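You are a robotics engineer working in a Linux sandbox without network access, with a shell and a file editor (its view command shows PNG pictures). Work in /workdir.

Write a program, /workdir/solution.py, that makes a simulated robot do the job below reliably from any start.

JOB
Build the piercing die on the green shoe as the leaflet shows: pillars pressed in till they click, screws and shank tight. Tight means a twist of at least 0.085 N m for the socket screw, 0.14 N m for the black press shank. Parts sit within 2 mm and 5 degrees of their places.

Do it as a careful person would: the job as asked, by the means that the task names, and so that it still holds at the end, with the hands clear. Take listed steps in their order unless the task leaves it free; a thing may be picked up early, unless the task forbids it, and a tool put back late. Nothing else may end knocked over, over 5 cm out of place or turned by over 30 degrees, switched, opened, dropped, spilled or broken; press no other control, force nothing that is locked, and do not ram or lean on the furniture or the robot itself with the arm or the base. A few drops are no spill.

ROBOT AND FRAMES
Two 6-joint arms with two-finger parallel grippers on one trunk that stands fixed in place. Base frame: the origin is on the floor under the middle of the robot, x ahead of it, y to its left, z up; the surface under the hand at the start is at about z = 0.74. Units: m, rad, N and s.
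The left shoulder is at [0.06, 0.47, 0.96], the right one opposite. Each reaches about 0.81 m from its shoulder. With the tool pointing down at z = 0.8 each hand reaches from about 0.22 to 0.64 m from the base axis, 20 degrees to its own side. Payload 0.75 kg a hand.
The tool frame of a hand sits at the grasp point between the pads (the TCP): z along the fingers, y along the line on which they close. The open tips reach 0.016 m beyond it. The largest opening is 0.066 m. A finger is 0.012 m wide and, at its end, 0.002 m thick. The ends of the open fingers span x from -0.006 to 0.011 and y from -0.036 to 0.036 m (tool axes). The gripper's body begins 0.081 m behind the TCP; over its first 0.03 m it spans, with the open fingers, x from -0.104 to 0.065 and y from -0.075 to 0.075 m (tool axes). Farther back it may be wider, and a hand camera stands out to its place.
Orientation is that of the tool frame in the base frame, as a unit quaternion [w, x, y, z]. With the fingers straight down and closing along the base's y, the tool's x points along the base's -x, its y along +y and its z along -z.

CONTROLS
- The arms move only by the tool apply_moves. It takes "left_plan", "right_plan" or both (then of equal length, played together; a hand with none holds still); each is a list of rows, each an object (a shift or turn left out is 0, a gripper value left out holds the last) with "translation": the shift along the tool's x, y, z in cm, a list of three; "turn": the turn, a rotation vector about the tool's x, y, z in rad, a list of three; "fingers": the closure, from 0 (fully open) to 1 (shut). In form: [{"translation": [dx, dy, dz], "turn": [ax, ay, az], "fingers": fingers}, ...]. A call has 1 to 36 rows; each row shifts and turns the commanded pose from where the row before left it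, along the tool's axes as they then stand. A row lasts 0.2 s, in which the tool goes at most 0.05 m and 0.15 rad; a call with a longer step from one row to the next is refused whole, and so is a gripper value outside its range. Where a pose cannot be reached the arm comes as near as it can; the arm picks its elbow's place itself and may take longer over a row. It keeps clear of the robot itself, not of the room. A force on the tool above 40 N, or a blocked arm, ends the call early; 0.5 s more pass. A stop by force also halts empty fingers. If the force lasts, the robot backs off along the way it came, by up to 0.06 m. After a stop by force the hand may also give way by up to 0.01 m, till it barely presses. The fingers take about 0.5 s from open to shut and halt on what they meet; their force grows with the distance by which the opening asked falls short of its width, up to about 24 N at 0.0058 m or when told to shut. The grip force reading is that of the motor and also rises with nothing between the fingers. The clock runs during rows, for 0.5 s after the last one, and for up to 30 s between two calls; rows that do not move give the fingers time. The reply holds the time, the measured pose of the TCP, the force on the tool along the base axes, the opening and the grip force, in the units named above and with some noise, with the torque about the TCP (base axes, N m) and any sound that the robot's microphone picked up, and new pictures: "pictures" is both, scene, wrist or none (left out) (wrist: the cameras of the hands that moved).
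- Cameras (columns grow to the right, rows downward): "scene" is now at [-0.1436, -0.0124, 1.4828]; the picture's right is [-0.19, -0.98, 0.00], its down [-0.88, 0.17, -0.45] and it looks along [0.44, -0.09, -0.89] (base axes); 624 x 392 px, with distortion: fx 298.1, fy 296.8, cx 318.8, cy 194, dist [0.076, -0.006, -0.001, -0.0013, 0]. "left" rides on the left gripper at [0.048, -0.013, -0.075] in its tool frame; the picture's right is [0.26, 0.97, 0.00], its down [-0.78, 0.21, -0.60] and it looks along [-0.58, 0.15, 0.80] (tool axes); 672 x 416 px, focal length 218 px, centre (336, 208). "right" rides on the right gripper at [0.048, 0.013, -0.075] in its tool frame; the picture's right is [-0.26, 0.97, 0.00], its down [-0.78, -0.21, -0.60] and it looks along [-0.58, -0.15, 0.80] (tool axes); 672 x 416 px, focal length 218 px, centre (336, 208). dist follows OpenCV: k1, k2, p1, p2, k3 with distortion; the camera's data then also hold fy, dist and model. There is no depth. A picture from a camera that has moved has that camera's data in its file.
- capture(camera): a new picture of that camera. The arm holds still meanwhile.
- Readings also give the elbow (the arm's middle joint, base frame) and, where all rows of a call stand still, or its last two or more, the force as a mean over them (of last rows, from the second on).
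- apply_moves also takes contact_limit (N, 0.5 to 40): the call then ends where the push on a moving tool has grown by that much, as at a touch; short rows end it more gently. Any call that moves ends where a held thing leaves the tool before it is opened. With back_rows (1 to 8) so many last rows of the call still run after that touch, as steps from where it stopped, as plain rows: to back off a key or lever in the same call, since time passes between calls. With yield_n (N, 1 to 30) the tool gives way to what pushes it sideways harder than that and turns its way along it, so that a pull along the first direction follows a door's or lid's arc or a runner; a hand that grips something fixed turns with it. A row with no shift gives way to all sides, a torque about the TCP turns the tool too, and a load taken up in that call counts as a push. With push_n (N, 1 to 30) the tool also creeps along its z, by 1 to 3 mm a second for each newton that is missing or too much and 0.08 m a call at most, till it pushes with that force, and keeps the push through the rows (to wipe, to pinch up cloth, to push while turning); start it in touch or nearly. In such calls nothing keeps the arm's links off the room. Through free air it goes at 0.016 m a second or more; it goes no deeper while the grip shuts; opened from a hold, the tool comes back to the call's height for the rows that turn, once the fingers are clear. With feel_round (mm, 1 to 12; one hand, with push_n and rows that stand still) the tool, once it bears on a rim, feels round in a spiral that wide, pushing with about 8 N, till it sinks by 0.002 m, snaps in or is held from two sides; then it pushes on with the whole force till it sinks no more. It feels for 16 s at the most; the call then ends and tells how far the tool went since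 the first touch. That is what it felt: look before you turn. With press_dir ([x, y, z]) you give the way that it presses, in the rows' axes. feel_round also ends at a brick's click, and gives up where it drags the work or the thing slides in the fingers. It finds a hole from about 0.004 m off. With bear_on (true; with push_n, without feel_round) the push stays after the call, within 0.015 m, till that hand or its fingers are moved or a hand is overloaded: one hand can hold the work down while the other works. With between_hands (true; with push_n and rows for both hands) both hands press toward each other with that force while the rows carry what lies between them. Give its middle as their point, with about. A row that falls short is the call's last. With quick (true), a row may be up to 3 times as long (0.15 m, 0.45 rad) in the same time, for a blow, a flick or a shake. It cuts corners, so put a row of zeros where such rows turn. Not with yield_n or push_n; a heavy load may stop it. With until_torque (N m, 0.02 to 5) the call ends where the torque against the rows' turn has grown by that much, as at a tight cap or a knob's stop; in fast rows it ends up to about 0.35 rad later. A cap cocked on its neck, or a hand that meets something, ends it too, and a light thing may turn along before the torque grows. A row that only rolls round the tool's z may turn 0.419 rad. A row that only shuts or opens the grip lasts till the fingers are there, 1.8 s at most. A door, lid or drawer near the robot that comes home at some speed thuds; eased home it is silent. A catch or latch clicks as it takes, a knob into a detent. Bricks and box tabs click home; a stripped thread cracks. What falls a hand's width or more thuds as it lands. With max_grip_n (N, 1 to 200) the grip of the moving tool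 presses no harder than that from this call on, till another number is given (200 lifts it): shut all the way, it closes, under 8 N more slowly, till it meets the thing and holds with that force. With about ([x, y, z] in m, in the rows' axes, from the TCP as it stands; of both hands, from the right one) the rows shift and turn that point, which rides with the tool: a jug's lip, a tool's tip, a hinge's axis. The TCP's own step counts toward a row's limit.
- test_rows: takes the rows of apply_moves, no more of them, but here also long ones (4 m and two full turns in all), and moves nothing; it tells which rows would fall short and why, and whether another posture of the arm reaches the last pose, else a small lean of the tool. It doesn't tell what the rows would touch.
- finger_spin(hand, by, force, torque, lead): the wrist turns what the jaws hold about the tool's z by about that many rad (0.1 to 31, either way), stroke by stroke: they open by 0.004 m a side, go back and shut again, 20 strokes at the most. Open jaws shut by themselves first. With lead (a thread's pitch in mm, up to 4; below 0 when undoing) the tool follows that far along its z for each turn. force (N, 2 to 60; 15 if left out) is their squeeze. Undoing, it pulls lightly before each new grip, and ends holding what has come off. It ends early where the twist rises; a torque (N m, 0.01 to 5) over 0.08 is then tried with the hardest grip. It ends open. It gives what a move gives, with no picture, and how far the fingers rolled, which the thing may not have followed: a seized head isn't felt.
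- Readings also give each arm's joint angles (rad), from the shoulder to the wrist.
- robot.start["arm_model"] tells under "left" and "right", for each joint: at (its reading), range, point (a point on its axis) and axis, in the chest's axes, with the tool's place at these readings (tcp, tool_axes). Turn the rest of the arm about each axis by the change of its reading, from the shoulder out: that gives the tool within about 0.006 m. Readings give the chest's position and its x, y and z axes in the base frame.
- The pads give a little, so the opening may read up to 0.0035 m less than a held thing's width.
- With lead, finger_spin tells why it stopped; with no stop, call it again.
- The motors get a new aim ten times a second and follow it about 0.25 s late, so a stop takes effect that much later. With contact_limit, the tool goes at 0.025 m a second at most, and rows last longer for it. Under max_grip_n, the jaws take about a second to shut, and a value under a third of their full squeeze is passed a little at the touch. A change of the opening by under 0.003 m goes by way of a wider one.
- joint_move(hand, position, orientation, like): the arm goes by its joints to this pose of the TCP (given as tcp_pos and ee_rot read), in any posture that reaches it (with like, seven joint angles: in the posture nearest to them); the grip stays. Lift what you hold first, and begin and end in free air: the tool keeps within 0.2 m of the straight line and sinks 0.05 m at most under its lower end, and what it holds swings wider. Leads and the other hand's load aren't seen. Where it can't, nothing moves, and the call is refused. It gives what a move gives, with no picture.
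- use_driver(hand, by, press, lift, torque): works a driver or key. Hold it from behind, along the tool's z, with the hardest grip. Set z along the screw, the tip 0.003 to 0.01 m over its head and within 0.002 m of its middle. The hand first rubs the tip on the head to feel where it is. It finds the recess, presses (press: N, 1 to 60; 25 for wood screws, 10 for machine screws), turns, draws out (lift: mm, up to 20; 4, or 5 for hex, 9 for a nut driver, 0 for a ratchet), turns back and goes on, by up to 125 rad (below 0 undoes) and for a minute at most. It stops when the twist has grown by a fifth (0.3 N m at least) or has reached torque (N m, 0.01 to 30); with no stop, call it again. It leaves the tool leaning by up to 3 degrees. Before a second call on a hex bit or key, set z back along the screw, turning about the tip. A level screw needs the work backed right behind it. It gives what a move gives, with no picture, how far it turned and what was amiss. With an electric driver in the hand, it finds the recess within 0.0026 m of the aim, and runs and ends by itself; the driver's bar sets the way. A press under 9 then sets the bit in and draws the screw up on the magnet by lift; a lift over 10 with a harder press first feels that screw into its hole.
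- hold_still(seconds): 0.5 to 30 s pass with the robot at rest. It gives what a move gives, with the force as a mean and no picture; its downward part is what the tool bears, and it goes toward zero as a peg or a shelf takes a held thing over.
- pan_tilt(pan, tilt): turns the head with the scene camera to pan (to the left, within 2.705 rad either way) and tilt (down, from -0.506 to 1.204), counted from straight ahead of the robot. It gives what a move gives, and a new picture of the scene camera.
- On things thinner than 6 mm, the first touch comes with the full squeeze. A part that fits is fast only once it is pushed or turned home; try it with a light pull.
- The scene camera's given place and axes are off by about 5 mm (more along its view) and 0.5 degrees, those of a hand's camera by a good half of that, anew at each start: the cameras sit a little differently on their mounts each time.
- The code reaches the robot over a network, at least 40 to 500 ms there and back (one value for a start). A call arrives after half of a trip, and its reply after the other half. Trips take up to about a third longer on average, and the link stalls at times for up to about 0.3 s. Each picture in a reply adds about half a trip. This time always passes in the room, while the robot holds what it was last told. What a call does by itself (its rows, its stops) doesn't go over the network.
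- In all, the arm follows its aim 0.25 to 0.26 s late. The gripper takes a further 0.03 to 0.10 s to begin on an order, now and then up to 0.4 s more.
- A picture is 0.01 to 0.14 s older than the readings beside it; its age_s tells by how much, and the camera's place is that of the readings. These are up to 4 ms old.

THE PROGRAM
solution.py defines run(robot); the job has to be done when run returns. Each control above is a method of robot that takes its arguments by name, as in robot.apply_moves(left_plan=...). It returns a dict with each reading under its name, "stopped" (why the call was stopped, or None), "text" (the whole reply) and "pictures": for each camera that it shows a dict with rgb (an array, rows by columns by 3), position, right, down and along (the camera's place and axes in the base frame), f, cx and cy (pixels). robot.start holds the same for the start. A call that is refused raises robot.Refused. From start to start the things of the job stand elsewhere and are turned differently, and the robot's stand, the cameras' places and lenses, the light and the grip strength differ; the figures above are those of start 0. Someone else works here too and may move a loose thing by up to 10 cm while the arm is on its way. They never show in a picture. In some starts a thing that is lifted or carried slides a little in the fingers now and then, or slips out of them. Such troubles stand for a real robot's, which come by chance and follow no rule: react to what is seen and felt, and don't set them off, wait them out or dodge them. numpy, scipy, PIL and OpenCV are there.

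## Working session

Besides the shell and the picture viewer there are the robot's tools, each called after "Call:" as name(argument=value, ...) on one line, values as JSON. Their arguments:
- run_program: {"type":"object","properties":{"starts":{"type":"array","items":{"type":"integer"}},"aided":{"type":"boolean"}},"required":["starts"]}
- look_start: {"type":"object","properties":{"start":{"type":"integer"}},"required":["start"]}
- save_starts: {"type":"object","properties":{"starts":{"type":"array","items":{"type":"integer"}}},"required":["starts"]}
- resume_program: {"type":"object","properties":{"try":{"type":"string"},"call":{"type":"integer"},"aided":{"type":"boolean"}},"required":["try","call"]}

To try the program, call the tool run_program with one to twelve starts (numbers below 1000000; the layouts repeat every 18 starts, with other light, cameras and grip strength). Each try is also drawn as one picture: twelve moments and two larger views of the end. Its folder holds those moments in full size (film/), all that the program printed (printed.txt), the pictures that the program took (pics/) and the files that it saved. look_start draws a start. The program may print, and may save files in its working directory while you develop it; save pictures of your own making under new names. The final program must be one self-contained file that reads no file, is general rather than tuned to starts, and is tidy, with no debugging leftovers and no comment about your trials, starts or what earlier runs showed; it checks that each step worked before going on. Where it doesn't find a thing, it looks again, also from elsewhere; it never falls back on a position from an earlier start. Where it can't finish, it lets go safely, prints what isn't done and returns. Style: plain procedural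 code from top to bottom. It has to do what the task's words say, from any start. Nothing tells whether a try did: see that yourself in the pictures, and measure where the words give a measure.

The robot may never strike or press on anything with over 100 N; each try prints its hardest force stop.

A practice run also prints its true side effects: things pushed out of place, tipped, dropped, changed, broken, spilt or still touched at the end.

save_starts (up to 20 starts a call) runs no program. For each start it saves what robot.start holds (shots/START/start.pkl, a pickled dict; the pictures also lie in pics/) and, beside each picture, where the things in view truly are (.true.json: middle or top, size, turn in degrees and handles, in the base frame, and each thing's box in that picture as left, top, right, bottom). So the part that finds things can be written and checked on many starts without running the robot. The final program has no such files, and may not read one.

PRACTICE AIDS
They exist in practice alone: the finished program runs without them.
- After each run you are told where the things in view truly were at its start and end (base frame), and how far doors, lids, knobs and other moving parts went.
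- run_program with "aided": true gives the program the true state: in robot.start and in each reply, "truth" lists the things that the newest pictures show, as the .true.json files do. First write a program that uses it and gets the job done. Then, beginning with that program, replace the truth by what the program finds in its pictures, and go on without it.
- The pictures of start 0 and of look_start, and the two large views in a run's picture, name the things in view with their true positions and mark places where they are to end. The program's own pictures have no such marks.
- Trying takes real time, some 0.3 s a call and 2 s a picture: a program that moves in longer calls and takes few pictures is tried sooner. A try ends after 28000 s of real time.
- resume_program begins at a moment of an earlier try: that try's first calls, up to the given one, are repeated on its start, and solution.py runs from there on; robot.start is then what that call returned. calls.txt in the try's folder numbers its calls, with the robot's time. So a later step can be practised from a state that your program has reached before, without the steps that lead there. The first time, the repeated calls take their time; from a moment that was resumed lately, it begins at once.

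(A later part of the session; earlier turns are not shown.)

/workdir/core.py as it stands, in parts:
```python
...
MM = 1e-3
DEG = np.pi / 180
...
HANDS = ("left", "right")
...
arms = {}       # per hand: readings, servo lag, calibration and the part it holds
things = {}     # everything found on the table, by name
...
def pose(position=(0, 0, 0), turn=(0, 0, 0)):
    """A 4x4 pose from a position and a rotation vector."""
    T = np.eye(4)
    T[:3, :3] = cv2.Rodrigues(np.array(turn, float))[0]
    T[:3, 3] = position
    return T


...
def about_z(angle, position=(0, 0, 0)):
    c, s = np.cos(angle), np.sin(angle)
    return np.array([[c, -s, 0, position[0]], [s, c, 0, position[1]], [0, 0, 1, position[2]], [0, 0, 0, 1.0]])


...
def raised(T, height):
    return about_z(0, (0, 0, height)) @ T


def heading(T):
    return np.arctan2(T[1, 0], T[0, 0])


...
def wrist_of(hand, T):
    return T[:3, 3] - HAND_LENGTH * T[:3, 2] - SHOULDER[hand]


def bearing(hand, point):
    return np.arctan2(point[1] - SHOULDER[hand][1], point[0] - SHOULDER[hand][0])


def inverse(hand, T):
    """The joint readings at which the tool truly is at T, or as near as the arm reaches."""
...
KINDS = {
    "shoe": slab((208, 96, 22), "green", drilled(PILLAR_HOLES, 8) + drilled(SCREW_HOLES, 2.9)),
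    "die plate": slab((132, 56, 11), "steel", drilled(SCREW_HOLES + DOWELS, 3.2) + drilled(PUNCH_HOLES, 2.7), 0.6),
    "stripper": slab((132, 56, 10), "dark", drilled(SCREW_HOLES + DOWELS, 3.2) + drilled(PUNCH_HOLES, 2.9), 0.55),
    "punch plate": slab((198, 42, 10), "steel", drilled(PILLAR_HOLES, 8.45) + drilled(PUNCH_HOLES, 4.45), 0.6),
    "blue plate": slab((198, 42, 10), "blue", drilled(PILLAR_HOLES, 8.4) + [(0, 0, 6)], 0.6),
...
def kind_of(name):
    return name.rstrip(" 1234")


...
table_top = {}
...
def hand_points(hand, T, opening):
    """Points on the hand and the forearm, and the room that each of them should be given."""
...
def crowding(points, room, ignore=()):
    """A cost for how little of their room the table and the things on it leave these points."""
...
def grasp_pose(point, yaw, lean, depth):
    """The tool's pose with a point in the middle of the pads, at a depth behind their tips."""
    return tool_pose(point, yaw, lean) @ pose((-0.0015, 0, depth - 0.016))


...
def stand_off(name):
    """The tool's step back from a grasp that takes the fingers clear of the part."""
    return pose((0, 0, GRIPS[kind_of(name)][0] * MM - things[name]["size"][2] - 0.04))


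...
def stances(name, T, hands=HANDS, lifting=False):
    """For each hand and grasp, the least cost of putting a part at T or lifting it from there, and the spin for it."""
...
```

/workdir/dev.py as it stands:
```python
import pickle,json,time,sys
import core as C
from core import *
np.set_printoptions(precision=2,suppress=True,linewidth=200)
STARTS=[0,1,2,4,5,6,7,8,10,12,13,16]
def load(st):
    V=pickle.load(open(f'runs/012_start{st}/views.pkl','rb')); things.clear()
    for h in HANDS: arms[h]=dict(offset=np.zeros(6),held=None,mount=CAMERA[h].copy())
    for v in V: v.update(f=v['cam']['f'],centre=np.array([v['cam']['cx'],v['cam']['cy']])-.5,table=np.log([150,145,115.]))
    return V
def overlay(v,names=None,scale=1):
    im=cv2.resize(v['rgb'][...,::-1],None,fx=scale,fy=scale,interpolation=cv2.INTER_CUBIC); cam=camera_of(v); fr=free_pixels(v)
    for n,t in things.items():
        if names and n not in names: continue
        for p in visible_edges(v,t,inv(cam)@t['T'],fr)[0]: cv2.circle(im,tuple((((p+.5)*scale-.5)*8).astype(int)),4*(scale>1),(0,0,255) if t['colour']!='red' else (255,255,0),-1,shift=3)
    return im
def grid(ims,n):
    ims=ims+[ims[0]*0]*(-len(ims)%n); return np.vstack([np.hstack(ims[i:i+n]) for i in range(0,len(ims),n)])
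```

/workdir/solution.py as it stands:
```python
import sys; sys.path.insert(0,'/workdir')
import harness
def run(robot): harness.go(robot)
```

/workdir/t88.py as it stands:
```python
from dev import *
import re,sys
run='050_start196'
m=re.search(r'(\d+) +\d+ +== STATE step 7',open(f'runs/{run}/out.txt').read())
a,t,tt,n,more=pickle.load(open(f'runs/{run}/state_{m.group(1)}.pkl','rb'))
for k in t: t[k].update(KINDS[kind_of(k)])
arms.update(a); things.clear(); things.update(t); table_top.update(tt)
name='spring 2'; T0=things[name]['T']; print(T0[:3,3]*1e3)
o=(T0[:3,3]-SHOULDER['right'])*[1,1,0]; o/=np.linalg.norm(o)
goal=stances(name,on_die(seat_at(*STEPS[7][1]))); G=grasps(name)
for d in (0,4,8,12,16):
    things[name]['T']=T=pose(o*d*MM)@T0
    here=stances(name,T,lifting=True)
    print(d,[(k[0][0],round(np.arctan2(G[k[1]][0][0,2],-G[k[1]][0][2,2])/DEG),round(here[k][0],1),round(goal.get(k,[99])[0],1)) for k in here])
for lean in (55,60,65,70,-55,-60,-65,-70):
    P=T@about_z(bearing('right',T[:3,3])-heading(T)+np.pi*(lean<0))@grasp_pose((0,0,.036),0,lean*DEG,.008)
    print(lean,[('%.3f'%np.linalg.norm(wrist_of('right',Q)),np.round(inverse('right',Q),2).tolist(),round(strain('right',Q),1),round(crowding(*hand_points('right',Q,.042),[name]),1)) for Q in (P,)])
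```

```bash
cd /workdir && cat >> t88.py <<'EOF'
print(arms['right']['offset'])
for d in (8,12):
  T=pose(o*d*MM)@T0
  for lean in (45,50,55,60,65):
    P=T@about_z(bearing('right',T[:3,3])-heading(T)+np.pi*(lean<0))@grasp_pose((0,0,.041),0,lean*DEG,.0045)
    print(d,lean,[('%.3f'%np.linalg.norm(wrist_of('right',Q)),np.round(inverse('right',Q)[[1,3,4]],3).tolist(),round(crowding(*hand_points('right',Q,.042),[name]),1)) for Q in (P,P@stand_off(name),raised(P,.02))])
EOF
sed -i 's/^for d in (0,4,8,12,16):/for d in (0,):/' t88.py; python t88.py | tail -11 | sed 's/np.float64//g'; cat > t90.py <<'EOF'
from dev import *
import re,glob
for f in sorted(glob.glob('runs/0[345]*_start*/out.txt')):
    s=int(re.search(r'start(\d+)',f).group(1)); m=re.search(r'(\d+) +\d+ +== STATE step 7',open(f).read())
    if s%18!=16 or not m: continue
    a,t,tt,n,more=pickle.load(open(f[:-7]+f'state_{m.group(1)}.pkl','rb'))
    for k in t: t[k].update(KINDS[kind_of(k)])
    arms.update(a); things.clear(); things.update(t); table_top.update(tt)
    name=[k for k in things if kind_of(k)=='spring' and 'seat' not in things[k]][0]; T0=things[name]['T']
    print(f[5:17],np.round(T0[:2,3]*1e3),np.round([a[h]['offset'][1] for h in HANDS],3),[''.join(sorted({k[0][0] for k in stances(name,pose((d*MM,0,0))@T0,lifting=True)})) for d in (0,5,10,15)],flush=True)
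EOF
python t90.py
```

```text
[ 0.01 -0.    0.   -0.04  0.01  0.02]
8 45 [('0.604', [1.219, 0.041, 0.52], (0.0)), ('0.568', [1.011, 0.04, 0.427], (0.0)), ('0.603', [1.186, 0.041, 0.553], (0.0))]
8 50 [('0.592', [1.235, 0.04, 0.4], (0.0)), ('0.552', [0.975, 0.039, 0.242], (0.0)), ('0.591', [1.193, 0.04, 0.426], (0.0))]
8 55 [('0.582', [1.194, 0.039, 0.218], (0.0)), ('0.539', [0.958, 0.031, 0.13], (0.0)), ('0.580', [1.151, 0.039, 0.243], (0.0))]
8 60 [('0.574', [1.178, 0.031, 0.13], (0.0)), ('0.528', [0.958, -2.25, 0.13], (0.0)), ('0.571', [1.132, 0.034, 0.13], (0.0))]
8 65 [('0.567', [1.178, -2.25, 0.13], (0.6)), ('0.520', [0.971, -2.25, 0.23], (0.0)), ('0.565', [1.13, -2.25, 0.13], (0.0))]
12 45 [('0.608', [1.219, 0.041, 0.52], (0.0)), ('0.572', [1.03, 0.04, 0.446], (0.0)), ('0.607', [1.186, 0.041, 0.553], (0.0))]
12 50 [('0.596', [1.243, 0.04, 0.409], (0.0)), ('0.556', [0.991, 0.039, 0.259], (0.0)), ('0.595', [1.209, 0.04, 0.443], (0.0))]
12 55 [('0.586', [1.218, 0.039, 0.244], (0.0)), ('0.543', [0.972, 0.033, 0.13], (0.0)), ('0.584', [1.174, 0.039, 0.268], (0.0))]
12 60 [('0.578', [1.198, 0.034, 0.13], (0.0)), ('0.532', [0.971, -2.25, 0.13], (0.0)), ('0.575', [1.152, 0.036, 0.13], (0.0))]
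12 65 [('0.571', [1.196, -2.25, 0.13], (0.6)), ('0.523', [0.983, -2.25, 0.216], (0.0)), ('0.569', [1.148, -2.25, 0.13], (0.0))]
034_start70/ [651. -20.] [ 0.01 -0.  ] ['r', 'r', '', '']
037_start124 [651. -20.] [ 0.01 -0.  ] ['r', 'r', '', '']
041_start142 [650. -19.] [ 0.01 -0.  ] ['r', 'r', '', '']
041_start160 [652. -19.] [ 0.01 -0.  ] ['r', 'r', '', '']
044_start160 [652. -19.] [ 0.01 -0.  ] ['r', 'r', '', '']
045_start178 [651. -20.] [ 0.01 -0.  ] ['r', 'r', '', '']
049_start178 [650. -20.] [0.01 0.  ] ['r', 'r', 'r', '']
050_start196 [651. -20.] [ 0.01 -0.  ] ['r', 'r', '', '']
```

```bash
cd /workdir && cp core.py v/core_051.py && cp core.py solution.py && python -m pyflakes solution.py 2>&1 | head; python -c "import solution"; ls runs | grep -E "start(19[7-9]|20[0-9]|21[0-9])"
```

```text
python3.13: No module named pyflakes
050_start202
```

Call:
run_program(starts=[197,198,199,200,201,203,204,205,206,210,214,220])

```text
start 197: the program ran to its end; ended at 1888 s after 902 calls; force stops 0; side effects: none; picture: runs/051_start197/film.png
truly, at the start (base frame, m): bright die plate middle [0.28, 0.141, 0.765], turned -68.0 degrees; black stripper plate middle [0.372, 0.179, 0.765], turned -68.0 degrees; red die spring middle [0.233, -0.309, 0.763], turned -171.0 degrees; red die spring middle [0.542, 0.034, 0.763], turned -15.0 degrees; piercing punch middle [0.503, 0.199, 0.777], turned -104.0 degrees; piercing punch middle [0.494, 0.164, 0.777], turned -104.0 degrees; piercing punch middle [0.485, 0.129, 0.777], turned -104.0 degrees; piercing punch middle [0.476, 0.094, 0.777], turned -104.0 degrees; grey punch plate middle [0.322, -0.285, 0.765], turned -93.0 degrees; blue pressure plate middle [0.412, -0.29, 0.765], turned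 -93.0 degrees; guide pillar middle [0.527, 0.296, 0.819], turned -104.0 degrees; socket screw middle [0.61, -0.087, 0.757], turned 164.0 degrees; guide pillar middle [0.514, 0.243, 0.819], turned -104.0 degrees; socket screw middle [0.252, -0.185, 0.757], turned 62.0 degrees; black press shank middle [0.562, -0.257, 0.765], turned -136.0 degrees; plate rest middle [0.326, 0.16, 0.75], turned -68.0 degrees
truly, at the end (base frame, m): bright die plate middle [0.43, -0.043, 0.767], turned 88.0 degrees; black stripper plate middle [0.43, -0.043, 0.778], turned 88.0 degrees; red die spring middle [0.433, 0.04, 0.789], turned 11.0 degrees; red die spring middle [0.427, -0.125, 0.789], turned -79.0 degrees; piercing punch middle [0.431, 0.006, 0.805], turned -164.0 degrees; piercing punch middle [0.43, -0.026, 0.805], turned -138.0 degrees; piercing punch middle [0.429, -0.059, 0.805], turned -141.0 degrees; piercing punch middle [0.428, -0.091, 0.805], turned -142.0 degrees; grey punch plate middle [0.43, -0.042, 0.817], turned -92.0 degrees; blue pressure plate middle [0.43, -0.043, 0.837], turned -92.0 degrees; guide pillar middle [0.433, 0.04, 0.8], turned -134.0 degrees; socket screw middle [0.407, -0.099, 0.772], turned -126.0 degrees; guide pillar middle [0.427, -0.125, 0.8], turned 151.0 degrees; socket screw middle [0.453, 0.014, 0.772], turned 174.0 degrees; black press shank middle [0.43, -0.043, 0.858], turned -104.0 degrees; orange hex key middle [0.499, -0.384, 0.809], turned -95.0 degrees
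punch plate slipped out of the fingers
The die is built.

start 198: the program ran to its end; ended at 1595 s after 748 calls; force stops 0; side effects: none; picture: runs/051_start198/film.png
truly, at the start (base frame, m): bright die plate middle [0.31, 0.206, 0.765], turned -78.0 degrees; black stripper plate middle [0.408, 0.226, 0.765], turned -78.0 degrees; red die spring middle [0.262, 0.067, 0.763], turned 1.0 degrees; red die spring middle [0.317, -0.069, 0.763], turned 70.0 degrees; piercing punch middle [0.526, 0.295, 0.777], turned -108.0 degrees; piercing punch middle [0.515, 0.26, 0.777], turned -108.0 degrees; piercing punch middle [0.504, 0.226, 0.777], turned -108.0 degrees; piercing punch middle [0.493, 0.192, 0.777], turned -108.0 degrees; grey punch plate middle [0.261, -0.299, 0.765], turned -79.0 degrees; blue pressure plate middle [0.349, -0.282, 0.765], turned -79.0 degrees; guide pillar middle [0.557, 0.39, 0.819], turned -108.0 degrees; socket screw middle [0.489, -0.151, 0.757], turned 145.0 degrees; guide pillar middle [0.54, 0.337, 0.819], turned -108.0 degrees; socket screw middle [0.517, 0.127, 0.757], turned 128.0 degrees; black press shank middle [0.553, -0.076, 0.765], turned 129.0 degrees; plate rest middle [0.359, 0.216, 0.75], turned -78.0 degrees
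truly, at the end (base frame, m): bright die plate middle [0.427, 0.005, 0.767], turned 86.0 degrees; black stripper plate middle [0.427, 0.005, 0.778], turned -94.0 degrees; red die spring middle [0.433, 0.087, 0.789], turned 2.0 degrees; red die spring middle [0.422, -0.078, 0.789], turned 74.0 degrees; piercing punch middle [0.43, 0.053, 0.805], turned -163.0 degrees; piercing punch middle [0.428, 0.021, 0.805], turned -141.0 degrees; piercing punch middle [0.426, -0.012, 0.805], turned -140.0 degrees; grey punch plate middle [0.427, 0.005, 0.817], turned -94.0 degrees; blue pressure plate middle [0.427, 0.004, 0.837], turned 86.0 degrees; guide pillar middle [0.433, 0.087, 0.8], turned -156.0 degrees; socket screw middle [0.403, -0.051, 0.772], turned 128.0 degrees; guide pillar middle [0.422, -0.078, 0.8], turned 174.0 degrees; socket screw middle [0.452, 0.06, 0.772], turned 82.0 degrees; black press shank middle [0.427, 0.004, 0.858], turned -133.0 degrees; orange hex key middle [0.446, -0.389, 0.809], turned -100.0 degrees; plate rest middle [0.305, -0.291, 0.75], turned -79.0 degrees
shank slipped out of the fingers
The die is built.

start 199: the program ran to its end; ended at 1800 s after 842 calls; force stops 0; side effects: none; picture: runs/051_start199/film.png
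truly, at the start (base frame, m): bright die plate middle [0.311, 0.238, 0.765], turned -71.0 degrees; black stripper plate middle [0.406, 0.271, 0.765], turned -71.0 degrees; red die spring middle [0.612, 0.039, 0.763], turned 58.0 degrees; red die spring middle [0.319, 0.11, 0.763], turned 152.0 degrees; piercing punch middle [0.569, 0.27, 0.777], turned -75.0 degrees; piercing punch middle [0.578, 0.236, 0.777], turned -75.0 degrees; piercing punch middle [0.587, 0.201, 0.777], turned -75.0 degrees; piercing punch middle [0.597, 0.166, 0.777], turned -75.0 degrees; grey punch plate middle [0.316, -0.304, 0.765], turned -78.0 degrees; blue pressure plate middle [0.404, -0.285, 0.765], turned -78.0 degrees; guide pillar middle [0.543, 0.367, 0.819], turned -75.0 degrees; socket screw middle [0.328, -0.07, 0.757], turned -177.0 degrees; guide pillar middle [0.557, 0.314, 0.819], turned -75.0 degrees; socket screw middle [0.47, 0.152, 0.757], turned 99.0 degrees; black press shank middle [0.298, -0.16, 0.765], turned -83.0 degrees; plate rest middle [0.359, 0.254, 0.75], turned -71.0 degrees
truly, at the end (base frame, m): bright die plate middle [0.484, 0.013, 0.767], turned -92.0 degrees; black stripper plate middle [0.484, 0.013, 0.778], turned -92.0 degrees; red die spring middle [0.481, -0.069, 0.789], turned 81.0 degrees; red die spring middle [0.486, 0.095, 0.789], turned 155.0 degrees; piercing punch middle [0.484, 0.029, 0.805], turned -106.0 degrees; piercing punch middle [0.483, -0.004, 0.805], turned -108.0 degrees; piercing punch middle [0.485, 0.062, 0.805], turned -135.0 degrees; grey punch plate middle [0.483, 0.013, 0.817], turned 88.0 degrees; blue pressure plate middle [0.484, 0.013, 0.837], turned -91.0 degrees; guide pillar middle [0.481, -0.07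, 0.8], turned -88.0 degrees; guide pillar middle [0.486, 0.096, 0.8], turned -108.0 degrees; socket screw middle [0.506, 0.069, 0.772], turned 66.0 degrees; black press shank middle [0.484, 0.013, 0.858], turned -136.0 degrees; plate rest middle [0.36, -0.295, 0.75], turned -78.0 degrees; plate rest middle [0.359, 0.254, 0.75], turned -71.0 degrees; orange hex key middle [0.603, -0.315, 0.809], turned -76.0 degrees
die plate slipped out of the fingers
screw 2 does not go in
The die is built.

start 200: the program ran to its end; ended at 1992 s after 830 calls; force stops 0; side effects: none; picture: runs/051_start200/film.png
truly, at the start (base frame, m): bright die plate middle [0.316, 0.238, 0.765], turned -78.0 degrees; black stripper plate middle [0.414, 0.258, 0.765], turned -78.0 degrees; red die spring middle [0.34, 0.131, 0.763], turned 145.0 degrees; red die spring middle [0.378, 0.023, 0.763], turned 149.0 degrees; piercing punch middle [0.554, 0.324, 0.777], turned -103.0 degrees; piercing punch middle [0.546, 0.289, 0.777], turned -103.0 degrees; piercing punch middle [0.537, 0.254, 0.777], turned -103.0 degrees; piercing punch middle [0.529, 0.219, 0.777], turned -103.0 degrees; grey punch plate middle [0.374, -0.187, 0.765], turned -103.0 degrees; blue pressure plate middle [0.462, -0.207, 0.765], turned -103.0 degrees; guide pillar middle [0.576, 0.422, 0.819], turned -103.0 degrees; socket screw middle [0.28, -0.13, 0.757], turned 117.0 degrees; guide pillar middle [0.564, 0.368, 0.819], turned -103.0 degrees; socket screw middle [0.421, 0.075, 0.757], turned -31.0 degrees; black press shank middle [0.609, -0.308, 0.765], turned 8.0 degrees; drilled block middle [0.554, 0.324, 0.76], turned -103.0 degrees
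truly, at the end (base frame, m): bright die plate middle [0.482, 0.047, 0.767], turned -96.0 degrees; black stripper plate middle [0.482, 0.048, 0.778], turned -96.0 degrees; red die spring middle [0.473, -0.035, 0.789], turned -78.0 degrees; red die spring middle [0.489, 0.129, 0.789], turned 144.0 degrees; piercing punch middle [0.486, 0.096, 0.805], turned -164.0 degrees; piercing punch middle [0.483, 0.064, 0.805], turned -138.0 degrees; grey punch plate middle [0.481, 0.047, 0.817], turned 84.0 degrees; blue pressure plate middle [0.482, 0.048, 0.837], turned -95.0 degrees; guide pillar middle [0.49, 0.13, 0.8], turned -152.0 degrees; guide pillar middle [0.473, -0.035, 0.8], turned 172.0 degrees; socket screw middle [0.508, 0.102, 0.772], turned -104.0 degrees; black press shank middle [0.482, 0.048, 0.858], turned 35.0 degrees; plate rest middle [0.365, 0.248, 0.75], turned -78.0 degrees; orange hex key middle [0.564, -0.29, 0.809], turned -90.0 degrees; plate rest middle [0.418, -0.197, 0.75], turned -103.0 degrees; drilled block middle [0.554, 0.324, 0.76], turned -103.0 degrees
The die is built.

start 201: the program ran to its end; ended at 1433 s after 662 calls; force stops 0; side effects: none; picture: runs/051_start201/film.png
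truly, at the start (base frame, m): bright die plate middle [0.276, 0.278, 0.765], turned -80.0 degrees; black stripper plate middle [0.374, 0.296, 0.765], turned -80.0 degrees; red die spring middle [0.34, 0.143, 0.763], turned 127.0 degrees; red die spring middle [0.253, 0.06, 0.763], turned -180.0 degrees; piercing punch middle [0.543, 0.322, 0.777], turned -100.0 degrees; piercing punch middle [0.537, 0.286, 0.777], turned -100.0 degrees; piercing punch middle [0.531, 0.251, 0.777], turned -100.0 degrees; piercing punch middle [0.524, 0.215, 0.777], turned -100.0 degrees; grey punch plate middle [0.29, -0.242, 0.765], turned -95.0 degrees; blue pressure plate middle [0.38, -0.25, 0.765], turned -95.0 degrees; guide pillar middle [0.561, 0.42, 0.819], turned -100.0 degrees; socket screw middle [0.525, -0.016, 0.757], turned -34.0 degrees; guide pillar middle [0.551, 0.366, 0.819], turned -100.0 degrees; socket screw middle [0.53, 0.17, 0.757], turned -132.0 degrees; black press shank middle [0.463, -0.24, 0.765], turned 149.0 degrees; drilled block middle [0.543, 0.322, 0.76], turned -100.0 degrees
truly, at the end (base frame, m): bright die plate middle [0.428, 0.045, 0.767], turned -93.0 degrees; black stripper plate middle [0.428, 0.045, 0.778], turned -92.0 degrees; red die spring middle [0.432, 0.127, 0.789], turned 123.0 degrees; red die spring middle [0.424, -0.038, 0.789], turned 39.0 degrees; piercing punch middle [0.429, 0.061, 0.805], turned -139.0 degrees; piercing punch middle [0.43, 0.093, 0.805], turned -150.0 degrees; grey punch plate middle [0.428, 0.045, 0.817], turned 88.0 degrees; blue pressure plate middle [0.428, 0.045, 0.837], turned 88.0 degrees; guide pillar middle [0.425, -0.038, 0.8], turned -101.0 degrees; socket screw middle [0.405, -0.012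, 0.772], turned -77.0 degrees; guide pillar middle [0.432, 0.127, 0.8], turned -137.0 degrees; black press shank middle [0.428, 0.045, 0.858], turned -143.0 degrees; plate rest middle [0.325, 0.287, 0.75], turned -80.0 degrees; plate rest middle [0.335, -0.246, 0.75], turned -95.0 degrees; orange hex key middle [0.526, -0.307, 0.809], turned -93.0 degrees; drilled block middle [0.543, 0.322, 0.76], turned -100.0 degrees
The die is built.

start 203: the program ran to its end; ended at 1538 s after 739 calls; force stops 0; side effects: none; picture: runs/051_start203/film.png
truly, at the start (base frame, m): bright die plate middle [0.368, 0.226, 0.765], turned -117.0 degrees; black stripper plate middle [0.457, 0.181, 0.765], turned -117.0 degrees; red die spring middle [0.317, -0.245, 0.763], turned 165.0 degrees; red die spring middle [0.402, -0.109, 0.763], turned -48.0 degrees; piercing punch middle [0.605, 0.261, 0.777], turned -62.0 degrees; piercing punch middle [0.622, 0.229, 0.777], turned -62.0 degrees; piercing punch middle [0.639, 0.197, 0.777], turned -62.0 degrees; piercing punch middle [0.656, 0.165, 0.777], turned -62.0 degrees; grey punch plate middle [0.404, -0.266, 0.765], turned -103.0 degrees; blue pressure plate middle [0.491, -0.287, 0.765], turned -103.0 degrees; guide pillar middle [0.559, 0.349, 0.819], turned -62.0 degrees; guide pillar middle [0.584, 0.301, 0.819], turned -62.0 degrees; black press shank middle [0.701, -0.324, 0.765], turned -41.0 degrees; plate rest middle [0.413, 0.204, 0.75], turned -117.0 degrees; drilled block middle [0.605, 0.261, 0.76], turned -62.0 degrees; plate rest middle [0.447, -0.276, 0.75], turned -103.0 degrees
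truly, at the end (base frame, m): bright die plate middle [0.527, -0.023, 0.767], turned -93.0 degrees; black stripper plate middle [0.527, -0.023, 0.778], turned -93.0 degrees; red die spring middle [0.523, -0.106, 0.789], turned 174.0 degrees; red die spring middle [0.531, 0.059, 0.789], turned 49.0 degrees; piercing punch middle [0.526, -0.04, 0.805], turned -103.0 degrees; piercing punch middle [0.527, -0.007, 0.805], turned -95.0 degrees; piercing punch middle [0.529, 0.026, 0.805], turned -5.0 degrees; grey punch plate middle [0.527, -0.023, 0.817], turned -93.0 degrees; blue pressure plate middle [0.527, -0.023, 0.837], turned -92.0 degrees; guide pillar middle [0.531, 0.06, 0.8], turned -108.0 degrees; socket screw middle [0.551, 0.033, 0.772], turned 49.0 degrees; guide pillar middle [0.524, -0.106, 0.8], turned -170.0 degrees; black press shank middle [0.527, -0.023, 0.858], turned 6.0 degrees; plate rest middle [0.447, -0.276, 0.75], turned -103.0 degrees; orange hex key middle [0.614, -0.39, 0.809], turned -90.0 degrees; plate rest middle [0.413, 0.204, 0.75], turned -117.0 degrees
The die is built.

start 204: the program ran to its end; ended at 1566 s after 702 calls; force stops 0; side effects: none; picture: runs/051_start204/film.png
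truly, at the start (base frame, m): bright die plate middle [0.26, 0.158, 0.765], turned -68.0 degrees; black stripper plate middle [0.353, 0.195, 0.765], turned -68.0 degrees; red die spring middle [0.445, 0.101, 0.763], turned -57.0 degrees; red die spring middle [0.331, 0.052, 0.763], turned -162.0 degrees; piercing punch middle [0.513, 0.266, 0.777], turned -75.0 degrees; piercing punch middle [0.522, 0.231, 0.777], turned -75.0 degrees; piercing punch middle [0.531, 0.196, 0.777], turned -75.0 degrees; piercing punch middle [0.54, 0.161, 0.777], turned -75.0 degrees; grey punch plate middle [0.323, -0.304, 0.765], turned -82.0 degrees; blue pressure plate middle [0.412, -0.291, 0.765], turned -82.0 degrees; guide pillar middle [0.488, 0.363, 0.819], turned -75.0 degrees; guide pillar middle [0.501, 0.309, 0.819], turned -75.0 degrees; socket screw middle [0.479, -0.202, 0.757], turned -79.0 degrees; black press shank middle [0.221, -0.28, 0.765], turned 11.0 degrees; plate rest middle [0.307, 0.176, 0.75], turned -68.0 degrees; drilled block middle [0.513, 0.266, 0.76], turned -75.0 degrees
truly, at the end (base frame, m): bright die plate middle [0.429, -0.038, 0.767], turned 90.0 degrees; black stripper plate middle [0.429, -0.038, 0.778], turned 90.0 degrees; red die spring middle [0.429, 0.045, 0.789], turned -67.0 degrees; red die spring middle [0.428, -0.12, 0.789], turned 72.0 degrees; piercing punch middle [0.429, 0.011, 0.805], turned -141.0 degrees; piercing punch middle [0.429, -0.022, 0.805], turned -107.0 degrees; piercing punch middle [0.428, -0.054, 0.805], turned -104.0 degrees; piercing punch middle [0.428, -0.087, 0.805], turned -96.0 degrees; grey punch plate middle [0.429, -0.038, 0.817], turned -90.0 degrees; blue pressure plate middle [0.428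, -0.037, 0.837], turned -90.0 degrees; guide pillar middle [0.429, 0.045, 0.8], turned -115.0 degrees; socket screw middle [0.45, 0.019, 0.772], turned 6.0 degrees; guide pillar middle [0.428, -0.121, 0.8], turned 174.0 degrees; socket screw middle [0.407, -0.095, 0.772], turned -72.0 degrees; black press shank middle [0.428, -0.037, 0.858], turned -21.0 degrees; orange hex key middle [0.506, -0.409, 0.809], turned -88.0 degrees
pillar 2 has turned too far in the fingers
The die is built.

start 205: the program ran to its end; ended at 1541 s after 664 calls; force stops 0; side effects: none; picture: runs/051_start205/film.png
truly, at the start (base frame, m): bright die plate middle [0.286, 0.296, 0.765], turned -94.0 degrees; black stripper plate middle [0.385, 0.289, 0.765], turned -94.0 degrees; red die spring middle [0.215, 0.253, 0.763], turned 137.0 degrees; red die spring middle [0.282, 0.091, 0.763], turned -173.0 degrees; piercing punch middle [0.5, 0.286, 0.777], turned -97.0 degrees; piercing punch middle [0.496, 0.25, 0.777], turned -97.0 degrees; piercing punch middle [0.492, 0.214, 0.777], turned -97.0 degrees; piercing punch middle [0.488, 0.178, 0.777], turned -97.0 degrees; grey punch plate middle [0.246, -0.229, 0.765], turned -75.0 degrees; blue pressure plate middle [0.333, -0.205, 0.765], turned -75.0 degrees; guide pillar middle [0.512, 0.385, 0.819], turned -97.0 degrees; guide pillar middle [0.506, 0.33, 0.819], turned -97.0 degrees; socket screw middle [0.455, -0.078, 0.757], turned -104.0 degrees; black press shank middle [0.483, -0.025, 0.765], turned 31.0 degrees; plate rest middle [0.335, 0.292, 0.75], turned -94.0 degrees; drilled block middle [0.5, 0.286, 0.76], turned -97.0 degrees
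truly, at the end (base frame, m): bright die plate middle [0.378, 0.034, 0.767], turned -95.0 degrees; black stripper plate middle [0.378, 0.034, 0.778], turned -95.0 degrees; red die spring middle [0.371, -0.048, 0.789], turned -150.0 degrees; red die spring middle [0.385, 0.116, 0.789], turned -164.0 degrees; piercing punch middle [0.382, 0.082, 0.805], turned -151.0 degrees; piercing punch middle [0.38, 0.05, 0.805], turned -129.0 degrees; piercing punch middle [0.377, 0.017, 0.805], turned -126.0 degrees; piercing punch middle [0.374, -0.015, 0.805], turned -124.0 degrees; grey punch plate middle [0.378, 0.034, 0.817], turned -95.0 degrees; blue pressure plate middle [0.378, 0.034, 0.837], turned 85.0 degrees; guide pillar middle [0.372, -0.049, 0.8], turned -114.0 degrees; socket screw middle [0.353, -0.021, 0.772], turned -84.0 degrees; guide pillar middle [0.385, 0.117, 0.8], turned -131.0 degrees; black press shank middle [0.378, 0.034, 0.858], turned 43.0 degrees; orange hex key middle [0.439, -0.343, 0.809], turned -93.0 degrees; plate rest middle [0.335, 0.292, 0.75], turned -94.0 degrees
The die is built.

start 206: the program ran to its end; ended at 1650 s after 772 calls; force stops 0; side effects: none; picture: runs/051_start206/film.png
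truly, at the start (base frame, m): bright die plate middle [0.427, 0.349, 0.765], turned -88.0 degrees; black stripper plate middle [0.527, 0.352, 0.765], turned -88.0 degrees; red die spring middle [0.645, 0.208, 0.763], turned 176.0 degrees; red die spring middle [0.389, 0.022, 0.763], turned -70.0 degrees; piercing punch middle [0.634, 0.403, 0.777], turned -106.0 degrees; piercing punch middle [0.624, 0.369, 0.777], turned -106.0 degrees; piercing punch middle [0.614, 0.334, 0.777], turned -106.0 degrees; piercing punch middle [0.604, 0.3, 0.777], turned -106.0 degrees; grey punch plate middle [0.414, -0.165, 0.765], turned -90.0 degrees; blue pressure plate middle [0.504, -0.165, 0.765], turned -90.0 degrees; guide pillar middle [0.661, 0.5, 0.819], turned -106.0 degrees; socket screw middle [0.34, -0.163, 0.757], turned -137.0 degrees; guide pillar middle [0.646, 0.447, 0.819], turned -106.0 degrees; socket screw middle [0.633, 0.067, 0.757], turned -98.0 degrees; black press shank middle [0.56, -0.128, 0.765], turned 102.0 degrees; plate rest middle [0.459, -0.165, 0.75], turned -90.0 degrees
truly, at the end (base frame, m): bright die plate middle [0.526, 0.07, 0.767], turned -93.0 degrees; black stripper plate middle [0.526, 0.07, 0.778], turned -93.0 degrees; red die spring middle [0.522, -0.012, 0.789], turned 105.0 degrees; red die spring middle [0.531, 0.153, 0.789], turned -93.0 degrees; piercing punch middle [0.529, 0.119, 0.805], turned 166.0 degrees; piercing punch middle [0.524, 0.021, 0.805], turned -149.0 degrees; piercing punch middle [0.525, 0.053, 0.805], turned -150.0 degrees; piercing punch middle [0.527, 0.086, 0.805], turned -134.0 degrees; grey punch plate middle [0.527, 0.07, 0.817], turned -93.0 degrees; blue pressure plate middle [0.526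, 0.07, 0.837], turned -93.0 degrees; guide pillar middle [0.531, 0.153, 0.8], turned 162.0 degrees; guide pillar middle [0.522, -0.013, 0.8], turned 174.0 degrees; socket screw middle [0.502, 0.014, 0.772], turned -92.0 degrees; black press shank middle [0.526, 0.07, 0.858], turned 117.0 degrees; plate rest middle [0.477, 0.351, 0.75], turned -88.0 degrees
The die is built.

start 210: the program ran to its end; ended at 1814 s after 757 calls; force stops 0; side effects: none; picture: runs/051_start210/film.png
truly, at the start (base frame, m): bright die plate middle [0.262, 0.246, 0.765], turned -70.0 degrees; black stripper plate middle [0.356, 0.28, 0.765], turned -70.0 degrees; red die spring middle [0.438, 0.308, 0.763], turned 1.0 degrees; red die spring middle [0.322, 0.008, 0.763], turned -60.0 degrees; piercing punch middle [0.542, 0.264, 0.777], turned -99.0 degrees; piercing punch middle [0.536, 0.229, 0.777], turned -99.0 degrees; piercing punch middle [0.53, 0.193, 0.777], turned -99.0 degrees; piercing punch middle [0.525, 0.158, 0.777], turned -99.0 degrees; grey punch plate middle [0.273, -0.251, 0.765], turned -88.0 degrees; blue pressure plate middle [0.363, -0.249, 0.765], turned -88.0 degrees; guide pillar middle [0.557, 0.363, 0.819], turned -99.0 degrees; socket screw middle [0.482, -0.238, 0.757], turned 26.0 degrees; guide pillar middle [0.549, 0.309, 0.819], turned -99.0 degrees; socket screw middle [0.463, -0.162, 0.757], turned 167.0 degrees; black press shank middle [0.595, -0.158, 0.753], turned -77.0 degrees; plate rest middle [0.309, 0.263, 0.75], turned -70.0 degrees
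truly, at the end (base frame, m): bright die plate middle [0.426, 0.005, 0.767], turned 85.0 degrees; black stripper plate middle [0.426, 0.005, 0.778], turned -95.0 degrees; red die spring middle [0.433, 0.087, 0.789], turned -33.0 degrees; red die spring middle [0.418, -0.077, 0.789], turned -64.0 degrees; piercing punch middle [0.427, 0.021, 0.805], turned -135.0 degrees; piercing punch middle [0.43, 0.053, 0.805], turned -153.0 degrees; piercing punch middle [0.424, -0.011, 0.805], turned -130.0 degrees; grey punch plate middle [0.426, 0.005, 0.817], turned 85.0 degrees; blue pressure plate middle [0.426, 0.005, 0.837], turned -95.0 degrees; guide pillar middle [0.418, -0.078, 0.8], turned -145.0 degrees; socket screw middle [0.4, -0.05, 0.772], turned 34.0 degrees; guide pillar middle [0.433, 0.088, 0.8], turned -134.0 degrees; socket screw middle [0.452, 0.06, 0.772], turned 117.0 degrees; black press shank middle [0.426, 0.005, 0.858], turned 77.0 degrees; plate rest middle [0.309, 0.263, 0.75], turned -70.0 degrees; plate rest middle [0.318, -0.25, 0.75], turned -88.0 degrees
spring 2 is no longer where it was
pillar 1 has turned too far in the fingers
The die is built.

start 214: the program ran to its end; ended at 1869 s after 918 calls; force stops 0; side effects: none; picture: runs/051_start214/film.png
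truly, at the start (base frame, m): bright die plate middle [0.383, 0.251, 0.765], turned -112.0 degrees; black stripper plate middle [0.476, 0.213, 0.765], turned -112.0 degrees; red die spring middle [0.652, -0.018, 0.763], turned -121.0 degrees; red die spring middle [0.429, 0.013, 0.763], turned 99.0 degrees; piercing punch middle [0.6, 0.312, 0.777], turned -102.0 degrees; piercing punch middle [0.592, 0.277, 0.777], turned -102.0 degrees; piercing punch middle [0.585, 0.242, 0.777], turned -102.0 degrees; piercing punch middle [0.577, 0.207, 0.777], turned -102.0 degrees; grey punch plate middle [0.429, -0.264, 0.765], turned -99.0 degrees; blue pressure plate middle [0.517, -0.279, 0.765], turned -99.0 degrees; guide pillar middle [0.622, 0.41, 0.819], turned -102.0 degrees; socket screw middle [0.345, -0.133, 0.757], turned -105.0 degrees; guide pillar middle [0.61, 0.356, 0.819], turned -102.0 degrees; socket screw middle [0.381, -0.01, 0.757], turned -138.0 degrees; black press shank middle [0.323, -0.191, 0.765], turned -125.0 degrees; steel wire length middle [0.456, 0.905, 0.766], turned -90.0 degrees
truly, at the end (base frame, m): bright die plate middle [0.526, 0.006, 0.767], turned -91.0 degrees; black stripper plate middle [0.526, 0.005, 0.778], turned -91.0 degrees; red die spring middle [0.524, -0.077, 0.789], turned -11.0 degrees; red die spring middle [0.527, 0.088, 0.789], turned 167.0 degrees; piercing punch middle [0.526, 0.022, 0.805], turned -139.0 degrees; piercing punch middle [0.526, 0.054, 0.805], turned -158.0 degrees; piercing punch middle [0.525, -0.011, 0.805], turned -138.0 degrees; piercing punch middle [0.524, -0.043, 0.805], turned -147.0 degrees; grey punch plate middle [0.526, 0.005, 0.817], turned -91.0 degrees; blue pressure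 plate middle [0.526, 0.006, 0.837], turned -91.0 degrees; guide pillar middle [0.527, 0.089, 0.8], turned -154.0 degrees; guide pillar middle [0.525, -0.077, 0.8], turned 175.0 degrees; socket screw middle [0.548, 0.062, 0.772], turned -98.0 degrees; black press shank middle [0.526, 0.006, 0.858], turned -167.0 degrees; plate rest middle [0.473, -0.271, 0.75], turned -99.0 degrees; plate rest middle [0.43, 0.232, 0.75], turned -112.0 degrees
The die is built.

start 220: the program ran to its end; ended at 1527 s after 690 calls; force stops 0; side effects: none; picture: runs/051_start220/film.png
truly, at the start (base frame, m): bright die plate middle [0.38, 0.147, 0.765], turned -75.0 degrees; black stripper plate middle [0.476, 0.173, 0.765], turned -75.0 degrees; red die spring middle [0.378, -0.079, 0.763], turned -77.0 degrees; red die spring middle [0.39, -0.245, 0.763], turned -40.0 degrees; piercing punch middle [0.602, 0.167, 0.777], turned -90.0 degrees; piercing punch middle [0.602, 0.131, 0.777], turned -90.0 degrees; piercing punch middle [0.602, 0.095, 0.777], turned -90.0 degrees; piercing punch middle [0.602, 0.059, 0.777], turned -90.0 degrees; grey punch plate middle [0.35, -0.383, 0.765], turned -92.0 degrees; blue pressure plate middle [0.44, -0.386, 0.765], turned -92.0 degrees; guide pillar middle [0.601, 0.267, 0.819], turned -90.0 degrees; socket screw middle [0.319, -0.254, 0.757], turned 70.0 degrees; guide pillar middle [0.601, 0.212, 0.819], turned -90.0 degrees; black press shank middle [0.514, -0.432, 0.765], turned -96.0 degrees; steel wire length middle [0.406, 0.805, 0.766], turned -90.0 degrees; wire rest middle [0.406, 0.805, 0.753], turned -90.0 degrees
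truly, at the end (base frame, m): bright die plate middle [0.476, -0.065, 0.767], turned 88.0 degrees; black stripper plate middle [0.476, -0.065, 0.778], turned -92.0 degrees; red die spring middle [0.473, -0.148, 0.789], turned -84.0 degrees; red die spring middle [0.478, 0.017, 0.789], turned -74.0 degrees; piercing punch middle [0.475, -0.081, 0.805], turned -118.0 degrees; piercing punch middle [0.476, -0.049, 0.805], turned -124.0 degrees; piercing punch middle [0.477, -0.016, 0.805], turned -148.0 degrees; grey punch plate middle [0.476, -0.065, 0.817], turned -92.0 degrees; blue pressure plate middle [0.476, -0.065, 0.837], turned -92.0 degrees; guide pillar middle [0.478, 0.018, 0.8], turned -134.0 degrees; guide pillar middle [0.474, -0.148, 0.8], turned 173.0 degrees; socket screw middle [0.499, -0.009, 0.772], turned 60.0 degrees; black press shank middle [0.476, -0.065, 0.858], turned -45.0 degrees; plate rest middle [0.395, -0.384, 0.75], turned -92.0 degrees; orange hex key middle [0.564, -0.44, 0.809], turned -90.0 degrees; drilled block middle [0.564, -0.362, 0.771], turned -90.0 degrees
The die is built.
```

```bash
cd /workdir; ls runs/051_start199 runs/051_start199/film; ls runs/051_start199/pics | tail -8; cat runs/051_start199/printed.txt
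```

```text
runs/051_start199:
calls.txt
film
film.png
pics
printed.txt
solution.py

runs/051_start199/film:
00_0s.png
01_47s.png
02_113s.png
03_191s.png
04_295s.png
05_427s.png
06_658s.png
07_901s.png
08_1110s.png
09_1300s.png
10_1602s.png
11_1800s.png
833_right.json
833_right.png
839_left.json
839_left.png
898_left.json
898_left.png
899_right.json
899_right.png
die plate slipped out of the fingers
screw 2 does not go in
The die is built.
```

View /workdir/runs/051_start199/film.png

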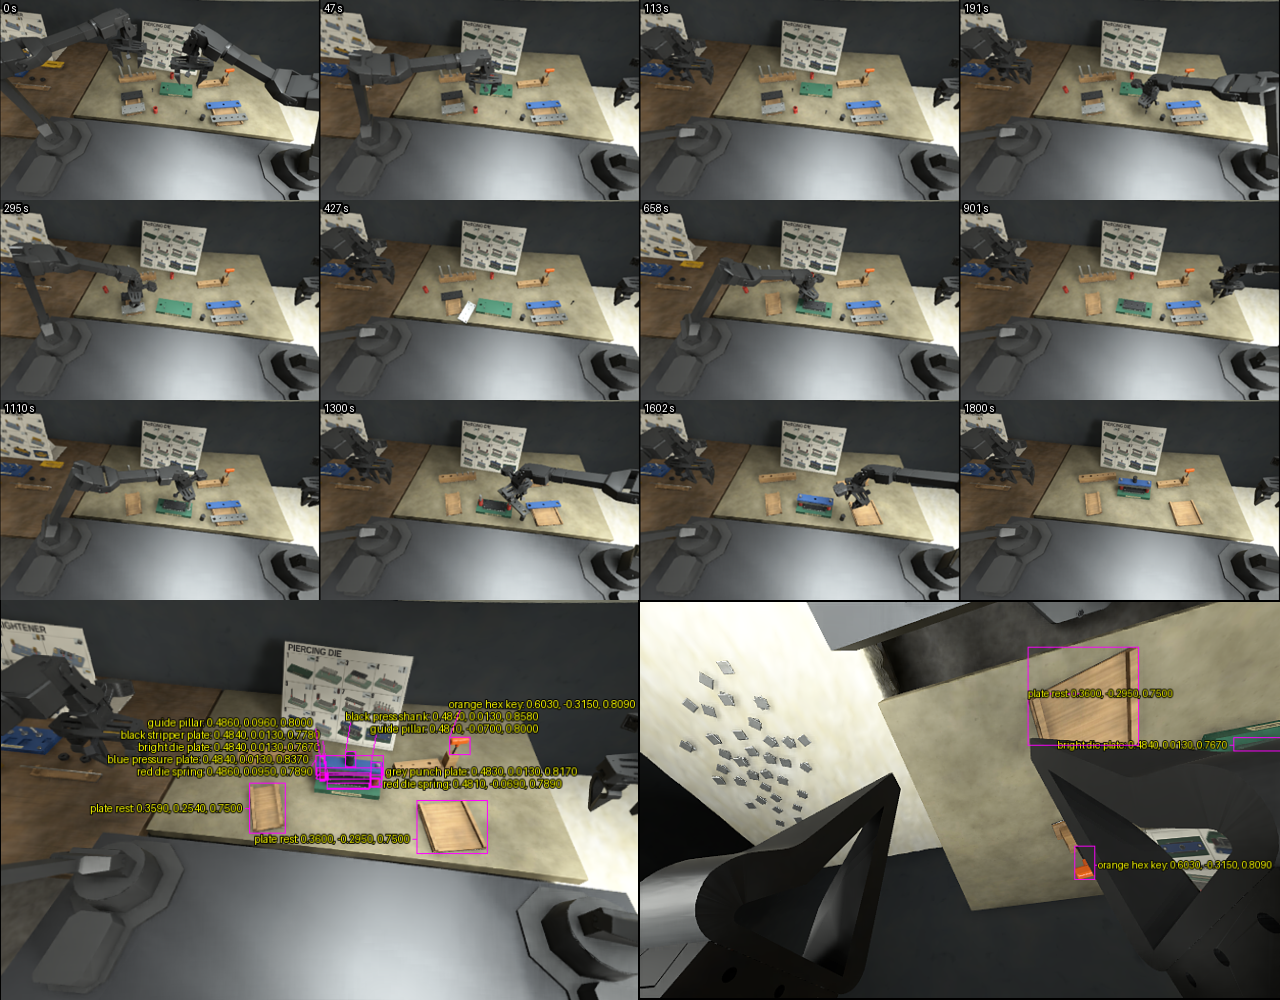

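```bash
cd /workdir && cat > t91.py <<'EOF'
import sys,glob,cv2,numpy as np
ims=[]
for d in sorted(glob.glob(f'runs/{sys.argv[1]}_start*')):
    row=[]
    for h in ('left','right'):
        f=sorted(glob.glob(f'{d}/pics/*_{h}.png'),key=lambda p:int(p.split('/')[-1].split('_')[0]))[-1]
        im=cv2.imread(f); b,g,r=im.astype(int).transpose(2,0,1)
        m=((b>r+35)&(b>g+10))|((g>r+25)&(g>b+5)); ys,xs=np.nonzero(m); cx=int(np.clip(np.median(xs),200,472))
        row.append(cv2.resize(im[0:260,cx-200:cx+200],None,fx=1,fy=1))
    im=np.hstack(row); im=(255*(im/255.)**.7).astype(np.uint8); cv2.putText(im,d[-3:],(5,20),0,.7,(0,255,255),2); ims.append(im)
while len(ims)%2: ims.append(ims[0]*0)
for k in range(0,len(ims),6): cv2.imwrite(f'v/end{k//6}.png',np.vstack([np.hstack(ims[i:i+2]) for i in range(k,min(k+6,len(ims)),2)]))
EOF
python t91.py 051
```

```text
(no output)
```

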